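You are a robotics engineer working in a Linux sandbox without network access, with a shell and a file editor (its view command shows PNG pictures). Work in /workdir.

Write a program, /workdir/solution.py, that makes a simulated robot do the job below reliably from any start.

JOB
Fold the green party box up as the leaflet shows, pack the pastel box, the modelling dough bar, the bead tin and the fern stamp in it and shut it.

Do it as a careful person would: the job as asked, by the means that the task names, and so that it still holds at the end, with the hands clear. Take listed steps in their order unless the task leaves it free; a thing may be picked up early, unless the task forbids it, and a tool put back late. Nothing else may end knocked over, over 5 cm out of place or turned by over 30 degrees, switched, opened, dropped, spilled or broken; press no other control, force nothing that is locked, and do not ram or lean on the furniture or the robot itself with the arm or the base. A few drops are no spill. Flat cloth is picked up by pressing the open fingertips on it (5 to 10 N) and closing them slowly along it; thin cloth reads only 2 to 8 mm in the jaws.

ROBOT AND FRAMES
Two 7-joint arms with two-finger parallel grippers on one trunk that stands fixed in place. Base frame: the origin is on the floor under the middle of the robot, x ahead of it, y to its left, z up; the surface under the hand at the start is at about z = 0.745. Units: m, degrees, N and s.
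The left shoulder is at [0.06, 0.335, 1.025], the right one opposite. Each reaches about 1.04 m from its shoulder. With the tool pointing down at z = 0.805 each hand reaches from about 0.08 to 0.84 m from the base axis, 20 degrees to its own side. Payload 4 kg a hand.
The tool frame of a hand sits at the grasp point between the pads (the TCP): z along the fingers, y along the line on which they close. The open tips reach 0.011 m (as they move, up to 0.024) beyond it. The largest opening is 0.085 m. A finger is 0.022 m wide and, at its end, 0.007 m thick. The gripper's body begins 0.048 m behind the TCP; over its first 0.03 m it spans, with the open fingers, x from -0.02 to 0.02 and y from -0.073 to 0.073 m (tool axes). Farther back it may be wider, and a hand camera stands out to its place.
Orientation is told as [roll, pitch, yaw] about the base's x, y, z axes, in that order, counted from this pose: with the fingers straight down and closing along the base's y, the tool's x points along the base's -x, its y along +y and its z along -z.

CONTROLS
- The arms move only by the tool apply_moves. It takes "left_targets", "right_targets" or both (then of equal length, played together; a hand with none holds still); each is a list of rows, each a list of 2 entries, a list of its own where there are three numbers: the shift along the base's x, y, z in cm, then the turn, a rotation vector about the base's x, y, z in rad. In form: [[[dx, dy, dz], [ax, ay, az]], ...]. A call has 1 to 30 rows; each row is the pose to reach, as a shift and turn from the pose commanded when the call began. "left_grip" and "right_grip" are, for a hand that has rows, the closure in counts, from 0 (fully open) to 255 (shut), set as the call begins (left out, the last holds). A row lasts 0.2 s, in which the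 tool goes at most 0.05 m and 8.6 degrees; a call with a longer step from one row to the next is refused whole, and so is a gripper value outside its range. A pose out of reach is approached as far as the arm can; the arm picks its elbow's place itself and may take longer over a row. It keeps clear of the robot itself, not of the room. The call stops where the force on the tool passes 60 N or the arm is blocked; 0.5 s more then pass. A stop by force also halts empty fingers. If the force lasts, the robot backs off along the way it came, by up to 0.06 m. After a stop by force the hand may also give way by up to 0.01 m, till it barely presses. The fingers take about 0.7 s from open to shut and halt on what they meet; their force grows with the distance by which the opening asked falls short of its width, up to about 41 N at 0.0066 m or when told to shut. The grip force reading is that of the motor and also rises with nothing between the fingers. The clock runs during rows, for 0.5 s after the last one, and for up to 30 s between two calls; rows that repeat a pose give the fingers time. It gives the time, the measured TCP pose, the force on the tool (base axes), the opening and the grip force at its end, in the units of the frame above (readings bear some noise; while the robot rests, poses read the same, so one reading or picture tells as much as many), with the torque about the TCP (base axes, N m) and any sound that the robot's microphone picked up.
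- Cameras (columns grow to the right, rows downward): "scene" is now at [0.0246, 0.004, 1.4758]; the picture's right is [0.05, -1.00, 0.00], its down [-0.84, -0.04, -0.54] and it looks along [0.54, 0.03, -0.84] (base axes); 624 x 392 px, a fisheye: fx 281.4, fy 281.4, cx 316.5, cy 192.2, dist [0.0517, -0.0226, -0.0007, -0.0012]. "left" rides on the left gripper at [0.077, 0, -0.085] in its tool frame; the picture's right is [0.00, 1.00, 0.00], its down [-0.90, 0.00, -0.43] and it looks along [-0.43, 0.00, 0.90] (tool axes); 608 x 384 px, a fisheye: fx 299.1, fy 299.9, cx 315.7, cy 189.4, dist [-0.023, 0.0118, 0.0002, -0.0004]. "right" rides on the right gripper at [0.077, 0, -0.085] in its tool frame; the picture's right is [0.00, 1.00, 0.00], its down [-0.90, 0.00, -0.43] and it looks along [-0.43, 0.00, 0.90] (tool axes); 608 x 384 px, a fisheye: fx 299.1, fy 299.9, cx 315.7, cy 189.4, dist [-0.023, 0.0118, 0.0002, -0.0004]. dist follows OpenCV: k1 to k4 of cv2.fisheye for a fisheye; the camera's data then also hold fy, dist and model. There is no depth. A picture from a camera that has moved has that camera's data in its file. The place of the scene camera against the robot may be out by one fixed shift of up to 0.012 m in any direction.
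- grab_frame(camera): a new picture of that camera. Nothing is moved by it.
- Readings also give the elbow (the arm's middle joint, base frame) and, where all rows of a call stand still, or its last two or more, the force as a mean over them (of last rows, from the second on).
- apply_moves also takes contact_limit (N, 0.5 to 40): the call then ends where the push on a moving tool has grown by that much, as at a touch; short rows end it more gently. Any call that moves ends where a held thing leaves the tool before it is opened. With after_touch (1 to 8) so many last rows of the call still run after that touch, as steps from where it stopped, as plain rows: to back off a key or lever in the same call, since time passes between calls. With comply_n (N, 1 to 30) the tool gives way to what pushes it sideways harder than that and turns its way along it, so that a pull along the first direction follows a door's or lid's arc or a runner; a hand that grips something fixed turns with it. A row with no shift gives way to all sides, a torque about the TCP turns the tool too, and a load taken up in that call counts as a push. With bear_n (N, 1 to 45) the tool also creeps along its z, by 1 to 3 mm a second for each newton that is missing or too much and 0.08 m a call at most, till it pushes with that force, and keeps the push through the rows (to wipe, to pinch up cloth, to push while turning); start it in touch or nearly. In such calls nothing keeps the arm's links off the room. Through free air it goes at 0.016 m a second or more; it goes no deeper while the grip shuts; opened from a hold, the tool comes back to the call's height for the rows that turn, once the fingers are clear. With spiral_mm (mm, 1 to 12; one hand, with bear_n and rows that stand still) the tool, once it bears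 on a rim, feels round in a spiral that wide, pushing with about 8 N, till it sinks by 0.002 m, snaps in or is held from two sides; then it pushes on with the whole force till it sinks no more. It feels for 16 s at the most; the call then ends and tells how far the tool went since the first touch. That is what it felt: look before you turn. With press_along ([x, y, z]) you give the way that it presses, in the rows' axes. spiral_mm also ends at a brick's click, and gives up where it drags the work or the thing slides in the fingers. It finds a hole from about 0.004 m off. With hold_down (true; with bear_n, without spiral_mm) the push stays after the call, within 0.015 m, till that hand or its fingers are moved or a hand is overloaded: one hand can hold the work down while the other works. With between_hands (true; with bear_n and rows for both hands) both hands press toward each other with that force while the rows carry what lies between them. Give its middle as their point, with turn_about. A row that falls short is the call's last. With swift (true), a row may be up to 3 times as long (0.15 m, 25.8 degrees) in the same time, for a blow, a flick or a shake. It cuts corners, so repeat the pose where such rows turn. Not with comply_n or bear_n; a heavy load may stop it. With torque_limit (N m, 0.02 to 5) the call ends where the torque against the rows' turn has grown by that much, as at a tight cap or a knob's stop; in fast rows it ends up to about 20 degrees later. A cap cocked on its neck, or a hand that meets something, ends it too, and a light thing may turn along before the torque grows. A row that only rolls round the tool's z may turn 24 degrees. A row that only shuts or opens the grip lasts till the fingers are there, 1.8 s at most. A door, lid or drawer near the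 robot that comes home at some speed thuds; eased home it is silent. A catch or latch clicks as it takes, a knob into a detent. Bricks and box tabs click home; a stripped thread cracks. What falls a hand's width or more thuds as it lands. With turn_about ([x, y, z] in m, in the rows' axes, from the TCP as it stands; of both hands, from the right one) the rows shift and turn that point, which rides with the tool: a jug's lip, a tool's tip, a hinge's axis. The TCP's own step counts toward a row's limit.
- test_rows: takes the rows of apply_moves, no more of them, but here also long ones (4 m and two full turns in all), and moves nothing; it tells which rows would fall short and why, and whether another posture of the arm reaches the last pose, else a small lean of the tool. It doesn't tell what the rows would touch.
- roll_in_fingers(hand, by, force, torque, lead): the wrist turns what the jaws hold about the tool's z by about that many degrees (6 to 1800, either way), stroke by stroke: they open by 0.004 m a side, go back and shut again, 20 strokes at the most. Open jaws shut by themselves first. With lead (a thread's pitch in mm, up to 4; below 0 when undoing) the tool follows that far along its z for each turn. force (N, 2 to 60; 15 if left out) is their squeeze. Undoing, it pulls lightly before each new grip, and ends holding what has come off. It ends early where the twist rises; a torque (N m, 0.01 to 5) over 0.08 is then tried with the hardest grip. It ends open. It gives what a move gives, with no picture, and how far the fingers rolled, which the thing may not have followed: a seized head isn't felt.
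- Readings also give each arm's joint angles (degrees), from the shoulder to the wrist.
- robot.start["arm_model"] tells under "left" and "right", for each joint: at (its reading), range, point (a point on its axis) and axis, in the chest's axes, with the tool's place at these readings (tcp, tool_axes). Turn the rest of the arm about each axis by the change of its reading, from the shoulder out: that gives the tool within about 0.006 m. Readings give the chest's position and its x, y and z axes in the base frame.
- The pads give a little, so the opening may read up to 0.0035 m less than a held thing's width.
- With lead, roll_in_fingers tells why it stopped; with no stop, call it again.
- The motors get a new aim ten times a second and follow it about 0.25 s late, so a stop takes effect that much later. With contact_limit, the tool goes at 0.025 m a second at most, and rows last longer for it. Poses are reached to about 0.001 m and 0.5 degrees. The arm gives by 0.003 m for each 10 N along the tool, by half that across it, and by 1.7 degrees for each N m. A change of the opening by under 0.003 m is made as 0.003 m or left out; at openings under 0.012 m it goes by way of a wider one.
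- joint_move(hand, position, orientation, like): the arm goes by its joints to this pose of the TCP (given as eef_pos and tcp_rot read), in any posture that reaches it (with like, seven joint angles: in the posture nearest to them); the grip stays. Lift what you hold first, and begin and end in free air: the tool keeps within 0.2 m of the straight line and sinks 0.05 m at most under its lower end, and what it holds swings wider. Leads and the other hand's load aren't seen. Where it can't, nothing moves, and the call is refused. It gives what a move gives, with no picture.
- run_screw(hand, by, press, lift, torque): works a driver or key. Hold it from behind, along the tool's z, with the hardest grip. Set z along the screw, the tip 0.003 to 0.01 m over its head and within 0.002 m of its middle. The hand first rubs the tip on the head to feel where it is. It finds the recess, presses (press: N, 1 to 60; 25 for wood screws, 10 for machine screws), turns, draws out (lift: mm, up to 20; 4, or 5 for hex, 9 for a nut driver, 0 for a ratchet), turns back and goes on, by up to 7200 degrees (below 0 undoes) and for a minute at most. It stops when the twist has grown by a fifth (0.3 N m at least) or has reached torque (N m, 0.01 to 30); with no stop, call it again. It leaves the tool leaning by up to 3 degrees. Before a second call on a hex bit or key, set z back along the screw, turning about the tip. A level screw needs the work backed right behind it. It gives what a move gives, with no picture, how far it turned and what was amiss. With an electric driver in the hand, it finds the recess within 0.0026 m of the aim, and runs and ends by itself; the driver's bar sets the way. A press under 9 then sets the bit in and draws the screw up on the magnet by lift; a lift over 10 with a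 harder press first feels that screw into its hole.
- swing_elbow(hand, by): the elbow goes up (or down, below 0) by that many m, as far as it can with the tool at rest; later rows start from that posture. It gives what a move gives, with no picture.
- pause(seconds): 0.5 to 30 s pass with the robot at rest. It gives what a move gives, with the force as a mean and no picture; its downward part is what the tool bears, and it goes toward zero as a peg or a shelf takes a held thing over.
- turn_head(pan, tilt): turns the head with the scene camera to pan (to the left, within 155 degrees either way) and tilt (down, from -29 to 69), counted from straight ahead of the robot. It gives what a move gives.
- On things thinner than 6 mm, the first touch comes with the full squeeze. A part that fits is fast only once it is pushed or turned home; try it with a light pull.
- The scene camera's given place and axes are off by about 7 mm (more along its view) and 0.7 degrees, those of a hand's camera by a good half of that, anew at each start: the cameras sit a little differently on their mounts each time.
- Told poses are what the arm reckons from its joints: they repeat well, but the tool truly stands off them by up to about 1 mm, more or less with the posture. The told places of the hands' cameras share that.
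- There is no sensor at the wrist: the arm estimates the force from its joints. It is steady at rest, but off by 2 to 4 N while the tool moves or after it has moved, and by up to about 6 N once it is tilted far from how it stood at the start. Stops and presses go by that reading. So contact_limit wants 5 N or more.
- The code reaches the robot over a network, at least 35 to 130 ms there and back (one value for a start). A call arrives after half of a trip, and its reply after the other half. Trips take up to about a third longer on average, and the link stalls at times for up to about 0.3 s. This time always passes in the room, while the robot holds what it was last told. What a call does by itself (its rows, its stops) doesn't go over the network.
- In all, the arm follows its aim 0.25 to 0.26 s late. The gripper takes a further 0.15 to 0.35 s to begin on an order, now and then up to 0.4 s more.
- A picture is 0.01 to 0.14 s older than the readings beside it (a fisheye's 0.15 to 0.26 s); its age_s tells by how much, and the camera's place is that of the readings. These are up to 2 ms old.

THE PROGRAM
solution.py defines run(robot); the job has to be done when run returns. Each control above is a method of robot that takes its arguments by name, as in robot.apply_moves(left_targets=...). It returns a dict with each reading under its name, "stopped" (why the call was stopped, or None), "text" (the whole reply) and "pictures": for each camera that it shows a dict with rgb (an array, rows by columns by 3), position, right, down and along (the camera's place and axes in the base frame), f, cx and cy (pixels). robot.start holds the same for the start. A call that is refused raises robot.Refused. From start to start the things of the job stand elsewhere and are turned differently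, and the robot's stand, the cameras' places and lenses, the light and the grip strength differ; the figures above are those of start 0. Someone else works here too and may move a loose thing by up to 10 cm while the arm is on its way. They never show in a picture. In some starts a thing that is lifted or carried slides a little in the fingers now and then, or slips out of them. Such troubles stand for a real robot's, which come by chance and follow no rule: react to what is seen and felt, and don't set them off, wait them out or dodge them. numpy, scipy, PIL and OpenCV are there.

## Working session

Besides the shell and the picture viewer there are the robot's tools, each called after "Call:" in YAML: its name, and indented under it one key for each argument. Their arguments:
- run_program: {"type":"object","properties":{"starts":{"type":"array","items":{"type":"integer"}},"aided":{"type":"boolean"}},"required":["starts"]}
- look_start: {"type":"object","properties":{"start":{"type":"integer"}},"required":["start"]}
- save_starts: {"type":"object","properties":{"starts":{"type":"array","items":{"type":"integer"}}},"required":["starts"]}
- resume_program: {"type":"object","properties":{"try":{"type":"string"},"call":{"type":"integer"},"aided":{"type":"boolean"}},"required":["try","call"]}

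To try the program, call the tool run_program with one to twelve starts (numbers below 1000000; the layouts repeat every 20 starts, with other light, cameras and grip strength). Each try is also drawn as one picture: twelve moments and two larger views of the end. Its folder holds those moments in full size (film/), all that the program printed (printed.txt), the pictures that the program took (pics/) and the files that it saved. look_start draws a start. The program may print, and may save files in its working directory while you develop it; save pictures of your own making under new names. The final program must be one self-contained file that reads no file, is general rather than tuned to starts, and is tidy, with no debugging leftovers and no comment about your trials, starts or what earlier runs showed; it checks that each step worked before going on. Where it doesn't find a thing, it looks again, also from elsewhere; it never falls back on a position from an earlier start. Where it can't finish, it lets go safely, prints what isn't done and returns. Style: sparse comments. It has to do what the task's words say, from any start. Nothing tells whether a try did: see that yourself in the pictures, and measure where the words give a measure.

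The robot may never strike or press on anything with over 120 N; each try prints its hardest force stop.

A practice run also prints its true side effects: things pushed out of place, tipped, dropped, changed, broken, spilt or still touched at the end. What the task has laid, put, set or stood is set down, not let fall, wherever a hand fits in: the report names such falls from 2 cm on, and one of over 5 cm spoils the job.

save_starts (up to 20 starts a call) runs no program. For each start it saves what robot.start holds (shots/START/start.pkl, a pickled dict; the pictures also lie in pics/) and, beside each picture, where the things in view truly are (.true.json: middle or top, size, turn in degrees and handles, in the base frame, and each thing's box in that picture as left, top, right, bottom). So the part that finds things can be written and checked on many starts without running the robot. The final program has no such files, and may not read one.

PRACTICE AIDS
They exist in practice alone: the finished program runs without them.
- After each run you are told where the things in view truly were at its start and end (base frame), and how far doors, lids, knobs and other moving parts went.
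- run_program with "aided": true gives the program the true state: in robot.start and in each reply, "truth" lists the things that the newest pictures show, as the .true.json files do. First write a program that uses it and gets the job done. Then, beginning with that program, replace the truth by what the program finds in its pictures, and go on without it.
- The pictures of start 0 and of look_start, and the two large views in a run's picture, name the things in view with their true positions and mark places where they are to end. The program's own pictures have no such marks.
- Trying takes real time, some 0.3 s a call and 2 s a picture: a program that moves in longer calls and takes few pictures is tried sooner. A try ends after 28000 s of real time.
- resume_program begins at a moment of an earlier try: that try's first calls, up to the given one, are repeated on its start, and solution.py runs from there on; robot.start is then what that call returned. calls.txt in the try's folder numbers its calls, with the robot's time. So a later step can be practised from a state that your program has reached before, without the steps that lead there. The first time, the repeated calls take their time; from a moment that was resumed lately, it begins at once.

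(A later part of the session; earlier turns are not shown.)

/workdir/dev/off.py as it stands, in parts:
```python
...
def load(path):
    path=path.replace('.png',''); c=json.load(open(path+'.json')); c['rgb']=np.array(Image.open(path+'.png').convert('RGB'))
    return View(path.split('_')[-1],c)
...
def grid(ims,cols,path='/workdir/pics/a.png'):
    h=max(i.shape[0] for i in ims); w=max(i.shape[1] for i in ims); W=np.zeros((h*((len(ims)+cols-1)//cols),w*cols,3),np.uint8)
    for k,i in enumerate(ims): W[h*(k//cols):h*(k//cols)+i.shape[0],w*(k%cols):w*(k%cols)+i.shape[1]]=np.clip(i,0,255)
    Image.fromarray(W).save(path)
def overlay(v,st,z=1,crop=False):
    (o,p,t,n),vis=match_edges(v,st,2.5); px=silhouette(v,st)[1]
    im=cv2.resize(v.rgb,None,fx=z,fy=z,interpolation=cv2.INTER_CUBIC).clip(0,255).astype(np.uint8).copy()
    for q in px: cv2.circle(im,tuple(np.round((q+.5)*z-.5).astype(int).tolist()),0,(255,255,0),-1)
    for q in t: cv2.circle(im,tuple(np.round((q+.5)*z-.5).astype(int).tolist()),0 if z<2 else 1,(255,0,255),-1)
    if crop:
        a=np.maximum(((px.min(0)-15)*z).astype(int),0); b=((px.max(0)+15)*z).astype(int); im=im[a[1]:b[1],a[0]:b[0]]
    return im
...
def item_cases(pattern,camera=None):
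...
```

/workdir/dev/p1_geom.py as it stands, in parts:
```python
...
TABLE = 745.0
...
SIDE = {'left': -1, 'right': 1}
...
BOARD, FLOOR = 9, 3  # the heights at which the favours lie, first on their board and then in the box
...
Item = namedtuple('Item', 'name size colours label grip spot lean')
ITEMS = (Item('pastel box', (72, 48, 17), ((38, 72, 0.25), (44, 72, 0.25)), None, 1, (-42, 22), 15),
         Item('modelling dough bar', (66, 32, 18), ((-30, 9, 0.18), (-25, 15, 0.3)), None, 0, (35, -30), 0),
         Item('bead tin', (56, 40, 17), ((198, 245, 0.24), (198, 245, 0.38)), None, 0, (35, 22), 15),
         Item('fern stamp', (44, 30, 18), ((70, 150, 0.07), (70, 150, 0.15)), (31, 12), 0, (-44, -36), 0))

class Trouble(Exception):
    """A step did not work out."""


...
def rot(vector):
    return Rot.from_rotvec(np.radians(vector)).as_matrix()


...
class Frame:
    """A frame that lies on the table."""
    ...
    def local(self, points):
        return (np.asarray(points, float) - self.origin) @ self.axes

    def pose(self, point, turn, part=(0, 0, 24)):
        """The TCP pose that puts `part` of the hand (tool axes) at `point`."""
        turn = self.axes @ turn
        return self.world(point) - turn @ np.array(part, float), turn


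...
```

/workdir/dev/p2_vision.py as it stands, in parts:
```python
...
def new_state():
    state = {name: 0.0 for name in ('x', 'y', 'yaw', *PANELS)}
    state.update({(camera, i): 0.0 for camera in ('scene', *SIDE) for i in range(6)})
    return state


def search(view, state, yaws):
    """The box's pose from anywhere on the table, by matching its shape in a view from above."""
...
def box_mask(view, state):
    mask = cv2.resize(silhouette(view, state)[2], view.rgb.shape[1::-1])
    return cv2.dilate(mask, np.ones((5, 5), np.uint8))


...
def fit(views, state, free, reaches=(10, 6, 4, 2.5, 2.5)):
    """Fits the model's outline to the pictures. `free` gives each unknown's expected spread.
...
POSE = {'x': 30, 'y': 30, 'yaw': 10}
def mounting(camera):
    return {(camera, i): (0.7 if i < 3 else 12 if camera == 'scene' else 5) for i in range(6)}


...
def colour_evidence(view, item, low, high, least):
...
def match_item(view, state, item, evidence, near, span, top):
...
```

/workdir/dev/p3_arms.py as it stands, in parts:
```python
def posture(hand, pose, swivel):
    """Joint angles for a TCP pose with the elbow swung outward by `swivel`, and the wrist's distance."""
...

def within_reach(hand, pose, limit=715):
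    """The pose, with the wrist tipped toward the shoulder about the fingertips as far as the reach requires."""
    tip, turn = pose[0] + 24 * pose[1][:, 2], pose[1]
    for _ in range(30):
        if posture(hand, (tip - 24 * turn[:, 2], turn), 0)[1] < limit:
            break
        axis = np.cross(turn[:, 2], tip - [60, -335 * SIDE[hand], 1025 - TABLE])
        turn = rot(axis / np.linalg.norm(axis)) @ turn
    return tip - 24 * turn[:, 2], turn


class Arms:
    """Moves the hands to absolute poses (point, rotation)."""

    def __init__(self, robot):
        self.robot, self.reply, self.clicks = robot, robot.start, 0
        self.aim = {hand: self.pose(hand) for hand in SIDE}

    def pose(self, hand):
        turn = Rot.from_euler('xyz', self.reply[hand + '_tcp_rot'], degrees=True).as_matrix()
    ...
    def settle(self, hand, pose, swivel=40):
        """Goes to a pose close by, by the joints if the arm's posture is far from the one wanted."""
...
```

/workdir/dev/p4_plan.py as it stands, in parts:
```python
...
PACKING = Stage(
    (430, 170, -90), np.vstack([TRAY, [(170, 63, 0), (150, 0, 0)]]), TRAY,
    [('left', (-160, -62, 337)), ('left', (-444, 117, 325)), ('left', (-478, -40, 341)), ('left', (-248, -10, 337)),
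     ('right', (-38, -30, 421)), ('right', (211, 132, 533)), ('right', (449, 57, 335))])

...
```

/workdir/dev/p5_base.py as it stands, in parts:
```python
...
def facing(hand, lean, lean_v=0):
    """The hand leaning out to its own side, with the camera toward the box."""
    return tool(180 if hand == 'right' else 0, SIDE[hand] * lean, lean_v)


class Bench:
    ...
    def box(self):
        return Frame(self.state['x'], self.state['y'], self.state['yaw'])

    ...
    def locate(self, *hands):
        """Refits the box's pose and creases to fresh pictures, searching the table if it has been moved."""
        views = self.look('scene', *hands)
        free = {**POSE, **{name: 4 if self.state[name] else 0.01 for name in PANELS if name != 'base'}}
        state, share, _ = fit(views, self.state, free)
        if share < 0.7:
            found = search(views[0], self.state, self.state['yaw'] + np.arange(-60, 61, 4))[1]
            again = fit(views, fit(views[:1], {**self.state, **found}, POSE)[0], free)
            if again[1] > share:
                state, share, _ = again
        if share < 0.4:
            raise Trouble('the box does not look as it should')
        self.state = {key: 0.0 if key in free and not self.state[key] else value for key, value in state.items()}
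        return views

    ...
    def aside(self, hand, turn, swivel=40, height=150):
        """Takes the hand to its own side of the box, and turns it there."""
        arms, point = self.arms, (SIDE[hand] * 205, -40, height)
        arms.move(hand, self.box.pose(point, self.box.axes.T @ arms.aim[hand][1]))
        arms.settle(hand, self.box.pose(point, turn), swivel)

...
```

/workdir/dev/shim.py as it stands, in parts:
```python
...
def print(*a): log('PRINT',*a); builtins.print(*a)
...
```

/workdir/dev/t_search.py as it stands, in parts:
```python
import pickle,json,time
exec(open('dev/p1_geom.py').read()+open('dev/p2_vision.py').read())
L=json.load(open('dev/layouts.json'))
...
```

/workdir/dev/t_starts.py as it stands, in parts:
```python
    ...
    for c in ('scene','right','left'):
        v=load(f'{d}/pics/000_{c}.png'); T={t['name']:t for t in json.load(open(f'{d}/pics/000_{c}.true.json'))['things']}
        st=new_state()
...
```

```bash
cd /workdir; for d in runs/072* runs/068*; do echo -n "${d:5} "; grep -m12 "scan back\|LOCATE.*back=" $d/log.txt | head -4 | grep -o "scan back ([^)]*)\|back=[0-9]*" | tr '\n' ' '; grep -o " B=[0-9]*" $d/log.txt | tr -d '\n' | cut -c1-50; echo; done | grep .; cat > /tmp/t.py <<'E'
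exec(open('/workdir/dev/off.py').read())
ims=[]
for n in (553,544,556,534):
    d=f'/workdir/shots/{n}'; v=load(f'{d}/pics/000_scene.png'); st=new_state()
    b=json.load(open(f'{d}/pics/000_scene.true.json'))['things'][0]
    st.update(x=b['centre'][0]*1000,y=b['centre'][1]*1000,yaw=b['yaw'])
    m,f=search(v,st,np.arange(-8,9,4)+b['yaw']); s1=fit([v],{**st,**f},POSE); s2=fit([v],s1[0],mounting('scene')); print(n,s1[1],s2[1])
    ims.append(overlay(v,s2[0],2,True))
ims.append(load('/workdir/shots/519/pics/000_right.png').rgb); ims.append(load('/workdir/shots/517/pics/000_scene.png').rgb)
grid(ims,2)
E
python3 /tmp/t.py
```

```text
072_start20 scan back (16.0, 22.0) back=21 back=20 back=21  B=61 B=18 B=21 B=118 B=122 B=135 B=142 B=88 B=86 
072_start23 scan back (18.0, 40.0) back=21 back=21 back=22  B=60 B=18 B=21 B=121 B=134 B=142 B=88 B=84 B=78 B
072_start24 scan back (30.0, 40.0) back=22 back=21 back=22  B=62 B=18 B=22 B=116 B=120 B=131 B=142 B=88 B=84 
072_start25 scan back (16.0, 26.0) back=22 back=21 back=23  B=64 B=19 B=23 B=121 B=134 B=142 B=88 B=85 B=78 B
072_start26 scan back (14.0, 22.0) back=20 back=20 back=21  B=60 B=18 B=21 B=121 B=135 B=142 B=88 B=86 B=79 B
072_start28 scan back (16.0, 20.0) back=21 back=21 back=22  B=62 B=18 B=22 B=117 B=120 B=133 B=141 B=87 B=84 
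072_start30 scan back (16.0, 26.0) back=22 back=22 back=23  B=62 B=18 B=22 B=117 B=121 B=134 B=142 B=89 B=86 
072_start31 scan back (12.0, 18.0) back=21 back=20 back=21  B=60 B=18 B=21 B=117 B=121 B=134 B=142 B=89 B=81 
072_start32 scan back (22.0, 40.0) back=21 back=21 back=21  B=60 B=18 B=21 B=117 B=121 B=134 B=142 B=89 B=86 
072_start34 scan back (16.0, 20.0) back=21 back=21 back=22  B=60 B=18 B=21 B=117 B=121 B=134 B=142 B=89 B=86 
072_start35 scan back (14.0, 22.0) back=20 back=20 back=22  B=60 B=18 B=21 B=117 B=121 B=134 B=142 B=88 B=85 
072_start36 scan back (16.0, 26.0) back=21 back=21 back=22  B=63 B=18 B=22 B=117 B=122 B=134 B=142 B=88 B=85 
068_start21 scan back (18.0, 24.0) back=22 back=22 back=22  B=63 B=19 B=22 B=117 B=121 B=134 B=142 B=88 B=84 
068_start22 scan back (16.0, 20.0) back=22 back=21 back=22  B=62 B=18 B=22 B=117 B=121 B=134 B=142 B=88 B=86 
068_start25 scan back (20.0, 30.0) back=23 back=22 back=23  B=62 B=18 B=20 B=23 B=121 B=134 B=142 B=88 B=85 B
068_start27 scan back (16.0, 22.0) back=22 back=22 back=22  B=63 B=18 B=22 B=117 B=120 B=134 B=142 B=88 B=84 
068_start29 scan back (20.0, 40.0) back=22 back=21 back=23  B=62 B=18 B=22 B=117 B=121 B=134 B=142 B=88 B=86 
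068_start33 scan back (20.0, 40.0) back=20 back=20 back=22  B=60 B=18 B=21 B=117 B=121 B=134 B=142 B=88 B=86 
068_start37 scan back (22.0, 40.0) back=21 back=20 back=22  B=60 B=18 B=21 B=117 B=121 B=134 B=142 B=88 B=86 
068_start4 scan back (20.0, 24.0) back=21 back=21 back=23  B=62 B=18 B=22 B=117 B=121 B=134 B=142 B=88 B=86 
553 0.5420792079207921 1.0
544 0.5598086124401914 0.9951807228915662
556 0.6148325358851675 1.0
534 0.6474820143884892 0.9928400954653938
```

View /workdir/pics/a.png

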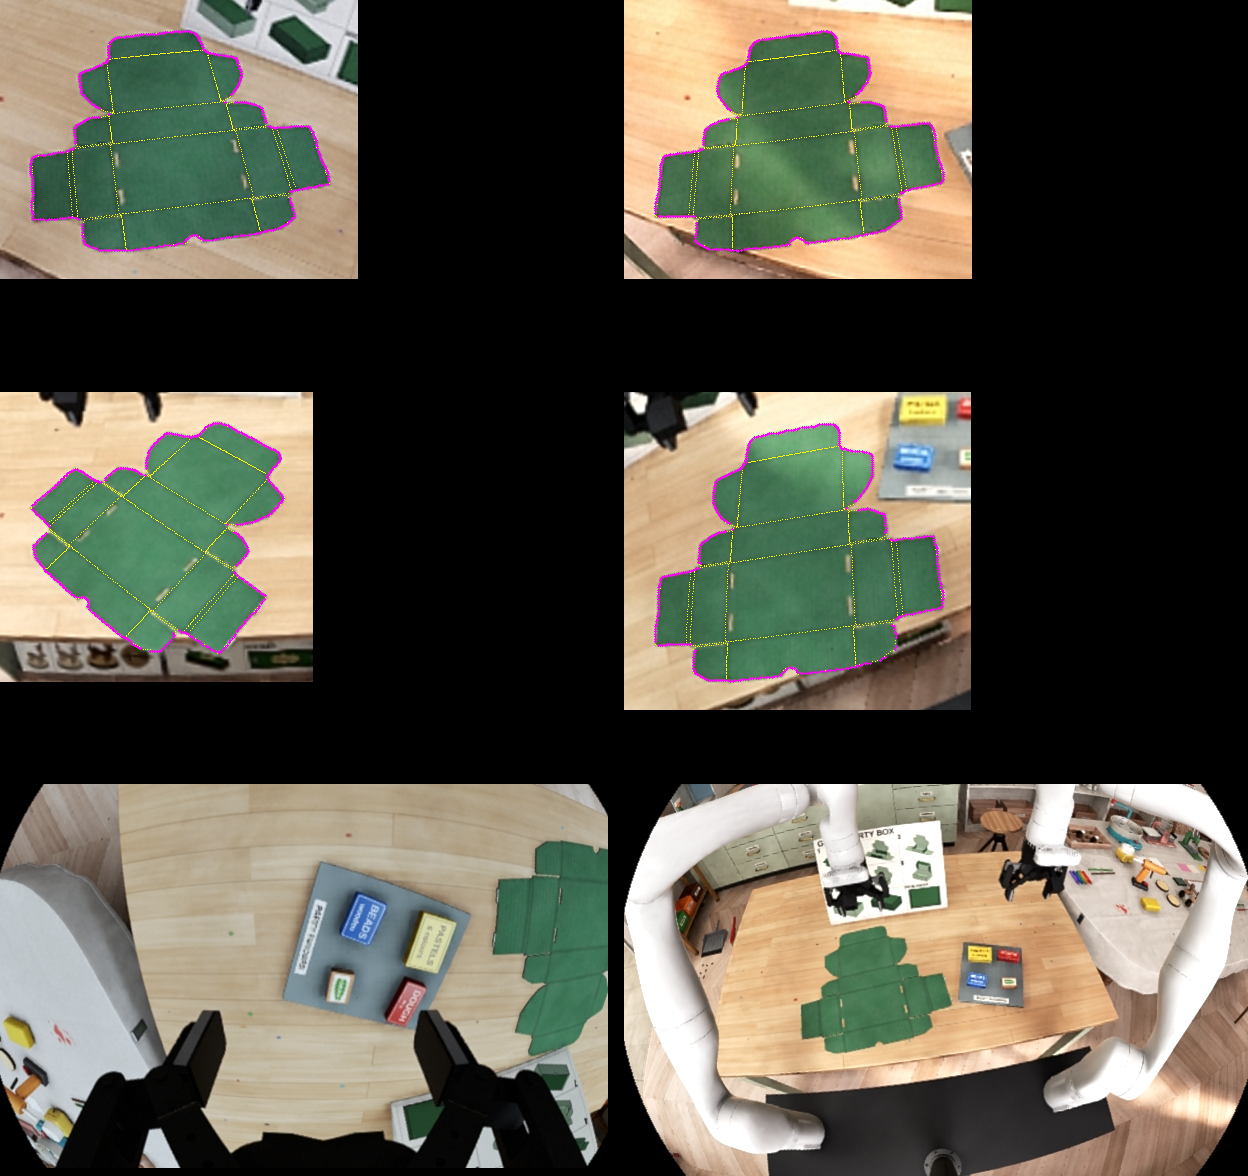

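```bash
cd /workdir; cat > /tmp/t.py <<'E'
exec(open('/workdir/dev/off.py').read())
v=load('/workdir/shots/519/pics/000_right.png'); hsv=cv2.cvtColor(v.rgb,cv2.COLOR_RGB2HSV)
np.set_printoptions(precision=2)
print('pastel',np.percentile(hsv[140:175,420:442].reshape(-1,3),[10,50,90],axis=0)); print('wood',np.percentile(hsv[20:60,200:460].reshape(-1,3),[10,50,90],axis=0))
it=ITEMS[0]
ims=[np.repeat(colour_evidence(v,it,*c)[...,None]*255,3,-1) for c in it.colours]
v=load('/workdir/shots/517/pics/000_scene.png');ims+=[np.repeat(colour_evidence(v,it,*c)[...,None]*255,3,-1) for c in it.colours]
grid(ims,2)
# hue/sat of every item top and of the wood over all saved starts
for it in ITEMS[:3]:
  for c in ('scene','right'):
    R=[]
    for d in sorted(glob.glob('/workdir/shots/*')):
        T={t['name']:t for t in json.load(open(f'{d}/pics/000_{c}.true.json'))['things']}; t=T.get(it.name)
        if not t: continue
        l,u,r,b=t['box']
        if min(l,u)<12 or r>595 or b>372: continue
        rgb=np.float32(Image.open(f'{d}/pics/000_{c}.png').convert('RGB')); h=cv2.cvtColor(rgb,cv2.COLOR_RGB2HSV)
        p=h[int(u+.3*(b-u)):int(u+.7*(b-u))+1,int(l+.3*(r-l)):int(l+.7*(r-l))+1].reshape(-1,3)
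        w=h[(h[...,0]>15)&(h[...,0]<50)&(h[...,1]>.15)&(h[...,2]>130)]
        R.append([np.median((p[:,0]+60)%360-60),np.median(p[:,1]),np.median(w[:,0]),np.median(w[:,1])])
    R=np.array(R); print(it.name,c,len(R)); print(np.percentile(np.c_[R,R[:,0]-R[:,2]],[0,5,50,95,100],axis=0).T)
E
python3 /tmp/t.py
```

```text
pastel [[ 61.3    0.17 179.  ]
 [ 62.73   0.2  211.5 ]
 [ 65.     0.22 219.  ]]
wood [[ 37.3    0.19 173.  ]
 [ 38.92   0.21 181.  ]
 [ 40.59   0.25 186.  ]]
pastel box scene 80
[[43.32 45.87 49.12 54.22 58.51]
 [ 0.41  0.53  0.63  0.72  0.74]
 [24.91 25.94 29.84 33.58 37.5 ]
 [ 0.22  0.23  0.3   0.4   0.42]
 [15.   16.27 19.46 23.75 27.4 ]]
pastel box right 75
[[42.92 45.32 50.38 56.5  62.73]
 [ 0.2   0.31  0.6   0.7   0.71]
 [23.68 26.35 30.86 35.84 39.51]
 [ 0.17  0.23  0.32  0.4   0.45]
 [15.59 16.18 18.61 24.8  28.68]]
modelling dough bar scene 80
[[ -5.65  -2.26   1.79   4.93   6.73]
 [  0.25   0.43   0.6    0.7    0.74]
 [ 24.91  25.94  29.84  33.58  37.5 ]
 [  0.22   0.23   0.3    0.4    0.42]
 [-37.17 -33.41 -28.18 -22.78 -21.56]]
modelling dough bar right 75
[[ -7.25  -1.49   1.3    4.17   6.06]
 [  0.34   0.39   0.56   0.72   0.79]
 [ 23.68  26.35  30.86  35.84  39.51]
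 [  0.17   0.23   0.32   0.4    0.45]
 [-40.94 -36.01 -29.31 -24.53 -20.61]]
bead tin scene 80
[[207.22 212.21 216.59 219.59 220.  ]
 [  0.3    0.41   0.53   0.62   0.66]
 [ 24.91  25.94  29.84  33.58  37.5 ]
 [  0.22   0.23   0.3    0.4    0.42]
 [175.55 179.32 187.33 192.69 194.29]]
bead tin right 78
[[202.7  214.88 218.79 221.29 229.74]
 [  0.19   0.31   0.5    0.61   0.67]
 [ 23.68  26.76  30.87  35.68  39.51]
 [  0.17   0.23   0.32   0.4    0.45]
 [167.76 177.35 187.37 193.83 204.86]]
```

View /workdir/pics/a.png

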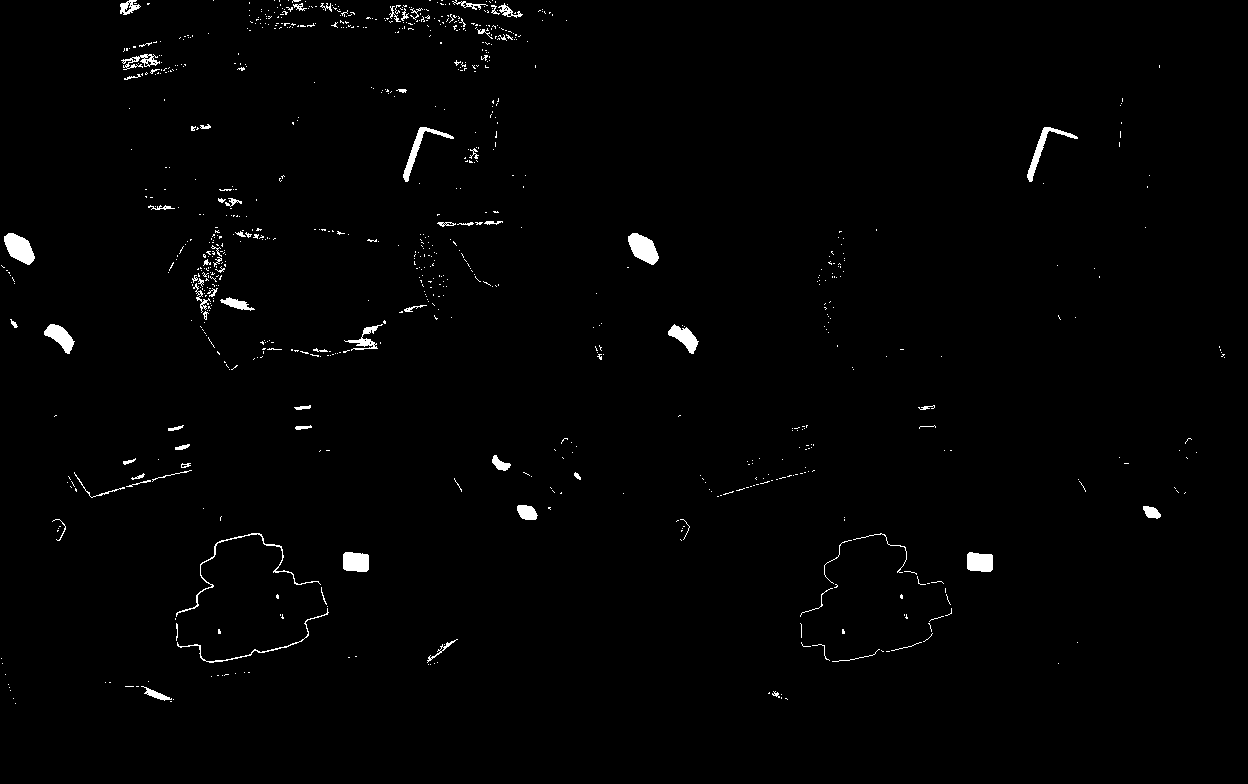

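```bash
cd /workdir; python3 - <<'E'
import re
p='dev/p1_geom.py'; s=open(p).read()
old=s[s.index("ITEMS = (Item("):s.index("class Trouble")]
new='''YELLOW = (38, 72, 0.25), (44, 72, 0.25), (42, 72, 0.45), (48, 80, 0.1)
RED = (-30, 9, 0.18), (-25, 15, 0.3), (-25, 15, 0.45)
BLUE = (198, 245, 0.24), (198, 245, 0.38), (208, 250, 0.13)
GREEN = (70, 150, 0.07), (70, 150, 0.15)
ITEMS = (Item('pastel box', (72, 48, 17), YELLOW, None, 1, (-42, 22), 15),
         Item('modelling dough bar', (66, 32, 18), RED, None, 0, (35, -30), 0),
         Item('bead tin', (56, 40, 17), BLUE, None, 0, (35, 22), 15),
         Item('fern stamp', (44, 30, 18), GREEN, (31, 12), 0, (-44, -36), 0))


'''
open(p,'w').write(s.replace(old,new))
E
cat > dev/t_items2.py <<'E'
exec(open('/workdir/dev/off.py').read())
OLD={'pastel box':YELLOW[:2],'modelling dough bar':RED[:2],'bead tin':BLUE[:2]}
S={}
def one(tag,v,st,it,near,span,foot,cen):
    shown = 1 - box_mask(v, st) if foot == BOARD else 1
    R=[match_item(v,st,it,colour_evidence(v,it,*c)*shown,near,span,foot+it.size[2]) for c in it.colours]
    a=max(R[:2],key=score_of); b=max(R,key=score_of); ea,eb=[np.linalg.norm(x[1][:2]-cen[:2]) for x in(a,b)]
    S.setdefault((it.name,v.camera,foot),[]).append((a[0],b[0],ea,eb))
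    if eb>ea+2.5 or b[0]<.6: print(tag,it.name,v.camera,foot,'old %.2f e%.0f new %.2f e%.0f'%(a[0],ea,b[0],eb),[round(r[0],2) for r in R])
if sys.argv[1]=='runs':
  for pat in('068*','072*'):
    for d,n,it,f,st,edge,c,sc in item_cases(pat):
        if it.label: continue
        v=load(f); z=c[2]
        if v.camera=='scene': one(f'{d[14:]}:{n}',v,st,it,(edge+240,-110),(240,360),BOARD,c)
        elif z>60: one(f'{d[14:]}:{n}',v,st,it,c[:2],(15,15),78,c)
        elif z<14.5 and np.abs(Frame(st['x'],st['y'],st['yaw']).local(c)[:2]).max()<85: one(f'{d[14:]}:{n}',v,st,it,(st['x'],st['y']),(90,90),FLOOR,c)
        else: one(f'{d[14:]}:{n}',v,st,it,c[:2],(130,130),BOARD,c)
else:
  for d in sorted(glob.glob('/workdir/shots/5??')):
    b=json.load(open(f'{d}/pics/000_scene.true.json'))['things'][0]; st=new_state(); st.update(x=b['centre'][0]*1000,y=b['centre'][1]*1000,yaw=b['yaw'])
    for c in ('scene','right'):
        v=load(f'{d}/pics/000_{c}.png'); T={t['name']:t for t in json.load(open(f'{d}/pics/000_{c}.true.json'))['things']}
        for it in ITEMS[:3]:
            t=T.get(it.name)
            if t and min(t['box'][:2])>12 and t['box'][2]<595 and t['box'][3]<372: one(d[-3:],v,st,it,(530,-110),(240,360),BOARD,np.array(t['centre'])*1000)
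np.set_printoptions(precision=2)
for k,x in S.items(): x=np.array(x); print(k,len(x),'min',x[:,:2].min(0),'med',np.median(x,0),'maxerr',x[:,2:].max(0))
E
(timeout 560 python3 dev/t_items2.py runs > /tmp/a.txt 2>&1 &  timeout 560 python3 dev/t_items2.py starts > /tmp/b.txt 2>&1; wait); cat /tmp/a.txt /tmp/b.txt
```

```text
('pastel box', 'scene', 9) 22 min [0.51 0.73] med [0.81 0.85 5.41 4.51] maxerr [8.35 6.31]
('modelling dough bar', 'scene', 9) 24 min [0.73 0.83] med [0.85 0.85 4.41 4.51] maxerr [7.61 7.61]
('bead tin', 'scene', 9) 20 min [0.74 0.74] med [0.85 0.85 3.28 3.28] maxerr [6.35 6.35]
('pastel box', 'right', 9) 23 min [0.69 0.7 ] med [0.94 0.95 1.   1.  ] maxerr [4.72 4.72]
('pastel box', 'right', 78) 19 min [0.69 0.69] med [0.75 0.76 3.5  2.  ] maxerr [11.63  7.5 ]
('pastel box', 'right', 3) 19 min [0.86 0.86] med [0.92 0.92 1.5  1.5 ] maxerr [1.84 1.84]
('modelling dough bar', 'right', 9) 24 min [0.95 0.95] med [0.96 0.96 1.06 1.06] maxerr [2.12 2.12]
('modelling dough bar', 'right', 78) 19 min [0.77 0.77] med [0.83 0.86 1.41 1.41] maxerr [3.91 3.91]
('modelling dough bar', 'right', 3) 19 min [0.88 0.88] med [0.9  0.9  1.43 1.43] maxerr [3.24 3.24]
('bead tin', 'right', 9) 20 min [0.93 0.93] med [0.94 0.94 1.   1.  ] maxerr [2. 2.]
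('bead tin', 'right', 78) 19 min [0.67 0.67] med [0.77 0.77 3.35 3.35] maxerr [8.5 8.5]
('bead tin', 'right', 3) 19 min [0.91 0.91] med [0.93 0.94 0.95 0.95] maxerr [2.68 2.68]
510 pastel box scene 9 old 0.55 e11 new 0.82 e14 [0.55, 0.55, 0.82, 0.57]
527 bead tin scene 9 old 0.57 e9 new 0.63 e124 [0.54, 0.57, 0.63]
544 modelling dough bar scene 9 old 0.58 e7 new 0.58 e7 [0.56, 0.58, 0.56]
('pastel box', 'scene', 9) 60 min [0.51 0.65] med [ 0.73  0.86 11.6  11.27] maxerr [24.03 23.71]
('modelling dough bar', 'scene', 9) 60 min [0.58 0.58] med [ 0.84  0.85 11.33 11.3 ] maxerr [23.35 23.35]
('bead tin', 'scene', 9) 60 min [0.57 0.62] med [ 0.85  0.85 11.43 11.43] maxerr [ 22.94 124.08]
('pastel box', 'right', 9) 56 min [0.45 0.82] med [0.9  0.93 4.29 4.15] maxerr [391.64   9.96]
('modelling dough bar', 'right', 9) 56 min [0.85 0.89] med [0.93 0.93 4.57 4.57] maxerr [11.18 11.18]
('bead tin', 'right', 9) 58 min [0.53 0.64] med [0.91 0.91 4.5  4.5 ] maxerr [14.15 14.15]
```

```bash
cd /workdir; sed -i 's/^BLUE = .*/BLUE = (198, 245, 0.24), (198, 245, 0.38), (198, 245, 0.5), (208, 250, 0.15)/' dev/p1_geom.py
python3 - <<'E'
p='/workdir/dev/p3_arms.py'; s=open(p).read()
old=s[s.index("def within_reach"):s.index("class Arms")]
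new='''def within_reach(hand, pose, limit=715):
    """The pose, with the wrist tipped toward or away from the shoulder about the fingertips as the reach requires."""
    tip, turn = pose[0] + 24 * pose[1][:, 2], pose[1]
    for _ in range(30):
        distance = posture(hand, (tip - 24 * turn[:, 2], turn), 0)[1]
        if 260 < distance < limit:
            break
        axis = np.cross(turn[:, 2], tip - [60, -335 * SIDE[hand], 1025 - TABLE]) * np.sign(distance - 400)
        turn = rot(axis / np.linalg.norm(axis)) @ turn
    return tip - 24 * turn[:, 2], turn


'''
open(p,'w').write(s.replace(old,new))
p='/workdir/dev/p5_base.py'; s=open(p).read()
s=s.replace("arms.settle(hand, self.box.pose(point, turn), swivel)","arms.settle(hand, within_reach(hand, self.box.pose(point, turn)), swivel)").replace("if share < 0.4:","if share < 0.3:")
open(p,'w').write(s)
p='/workdir/dev/p4_plan.py'; s=open(p).read()
s=s.replace("('right', (449, 57, 335))])","('right', (449, 57, 335)), ('right', (480, -40, 384))])")
open(p,'w').write(s)
E
cat > /tmp/t.py <<'E'
exec(open('/workdir/dev/off.py').read())
b=Frame(398.7,228.1,-109.5); p=within_reach('right',b.pose((205,-40,170),facing('right',50))); print(posture('right',p,10))
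E
python3 /tmp/t.py; timeout 560 python3 dev/t_items2.py starts; ./B
```

```text
(array([  13.6,   15.2,  -35.5,  141.3, -140. ,   17.8,  164. ]), np.float64(263.7005470834684))
510 pastel box scene 9 old 0.55 e11 new 0.82 e14 [0.55, 0.55, 0.82, 0.57]
544 modelling dough bar scene 9 old 0.58 e7 new 0.58 e7 [0.56, 0.58, 0.56]
('pastel box', 'scene', 9) 60 min [0.51 0.65] med [ 0.73  0.86 11.6  11.27] maxerr [24.03 23.71]
('modelling dough bar', 'scene', 9) 60 min [0.58 0.58] med [ 0.84  0.85 11.33 11.3 ] maxerr [23.35 23.35]
('bead tin', 'scene', 9) 60 min [0.57 0.62] med [ 0.85  0.86 11.43 10.69] maxerr [22.94 22.94]
('pastel box', 'right', 9) 56 min [0.45 0.82] med [0.9  0.93 4.29 4.15] maxerr [391.64   9.96]
('modelling dough bar', 'right', 9) 56 min [0.85 0.89] med [0.93 0.93 4.57 4.57] maxerr [11.18 11.18]
('bead tin', 'right', 9) 58 min [0.53 0.81] med [0.91 0.91 4.5  4.5 ] maxerr [14.15 11.28]
1532 solution.py
```

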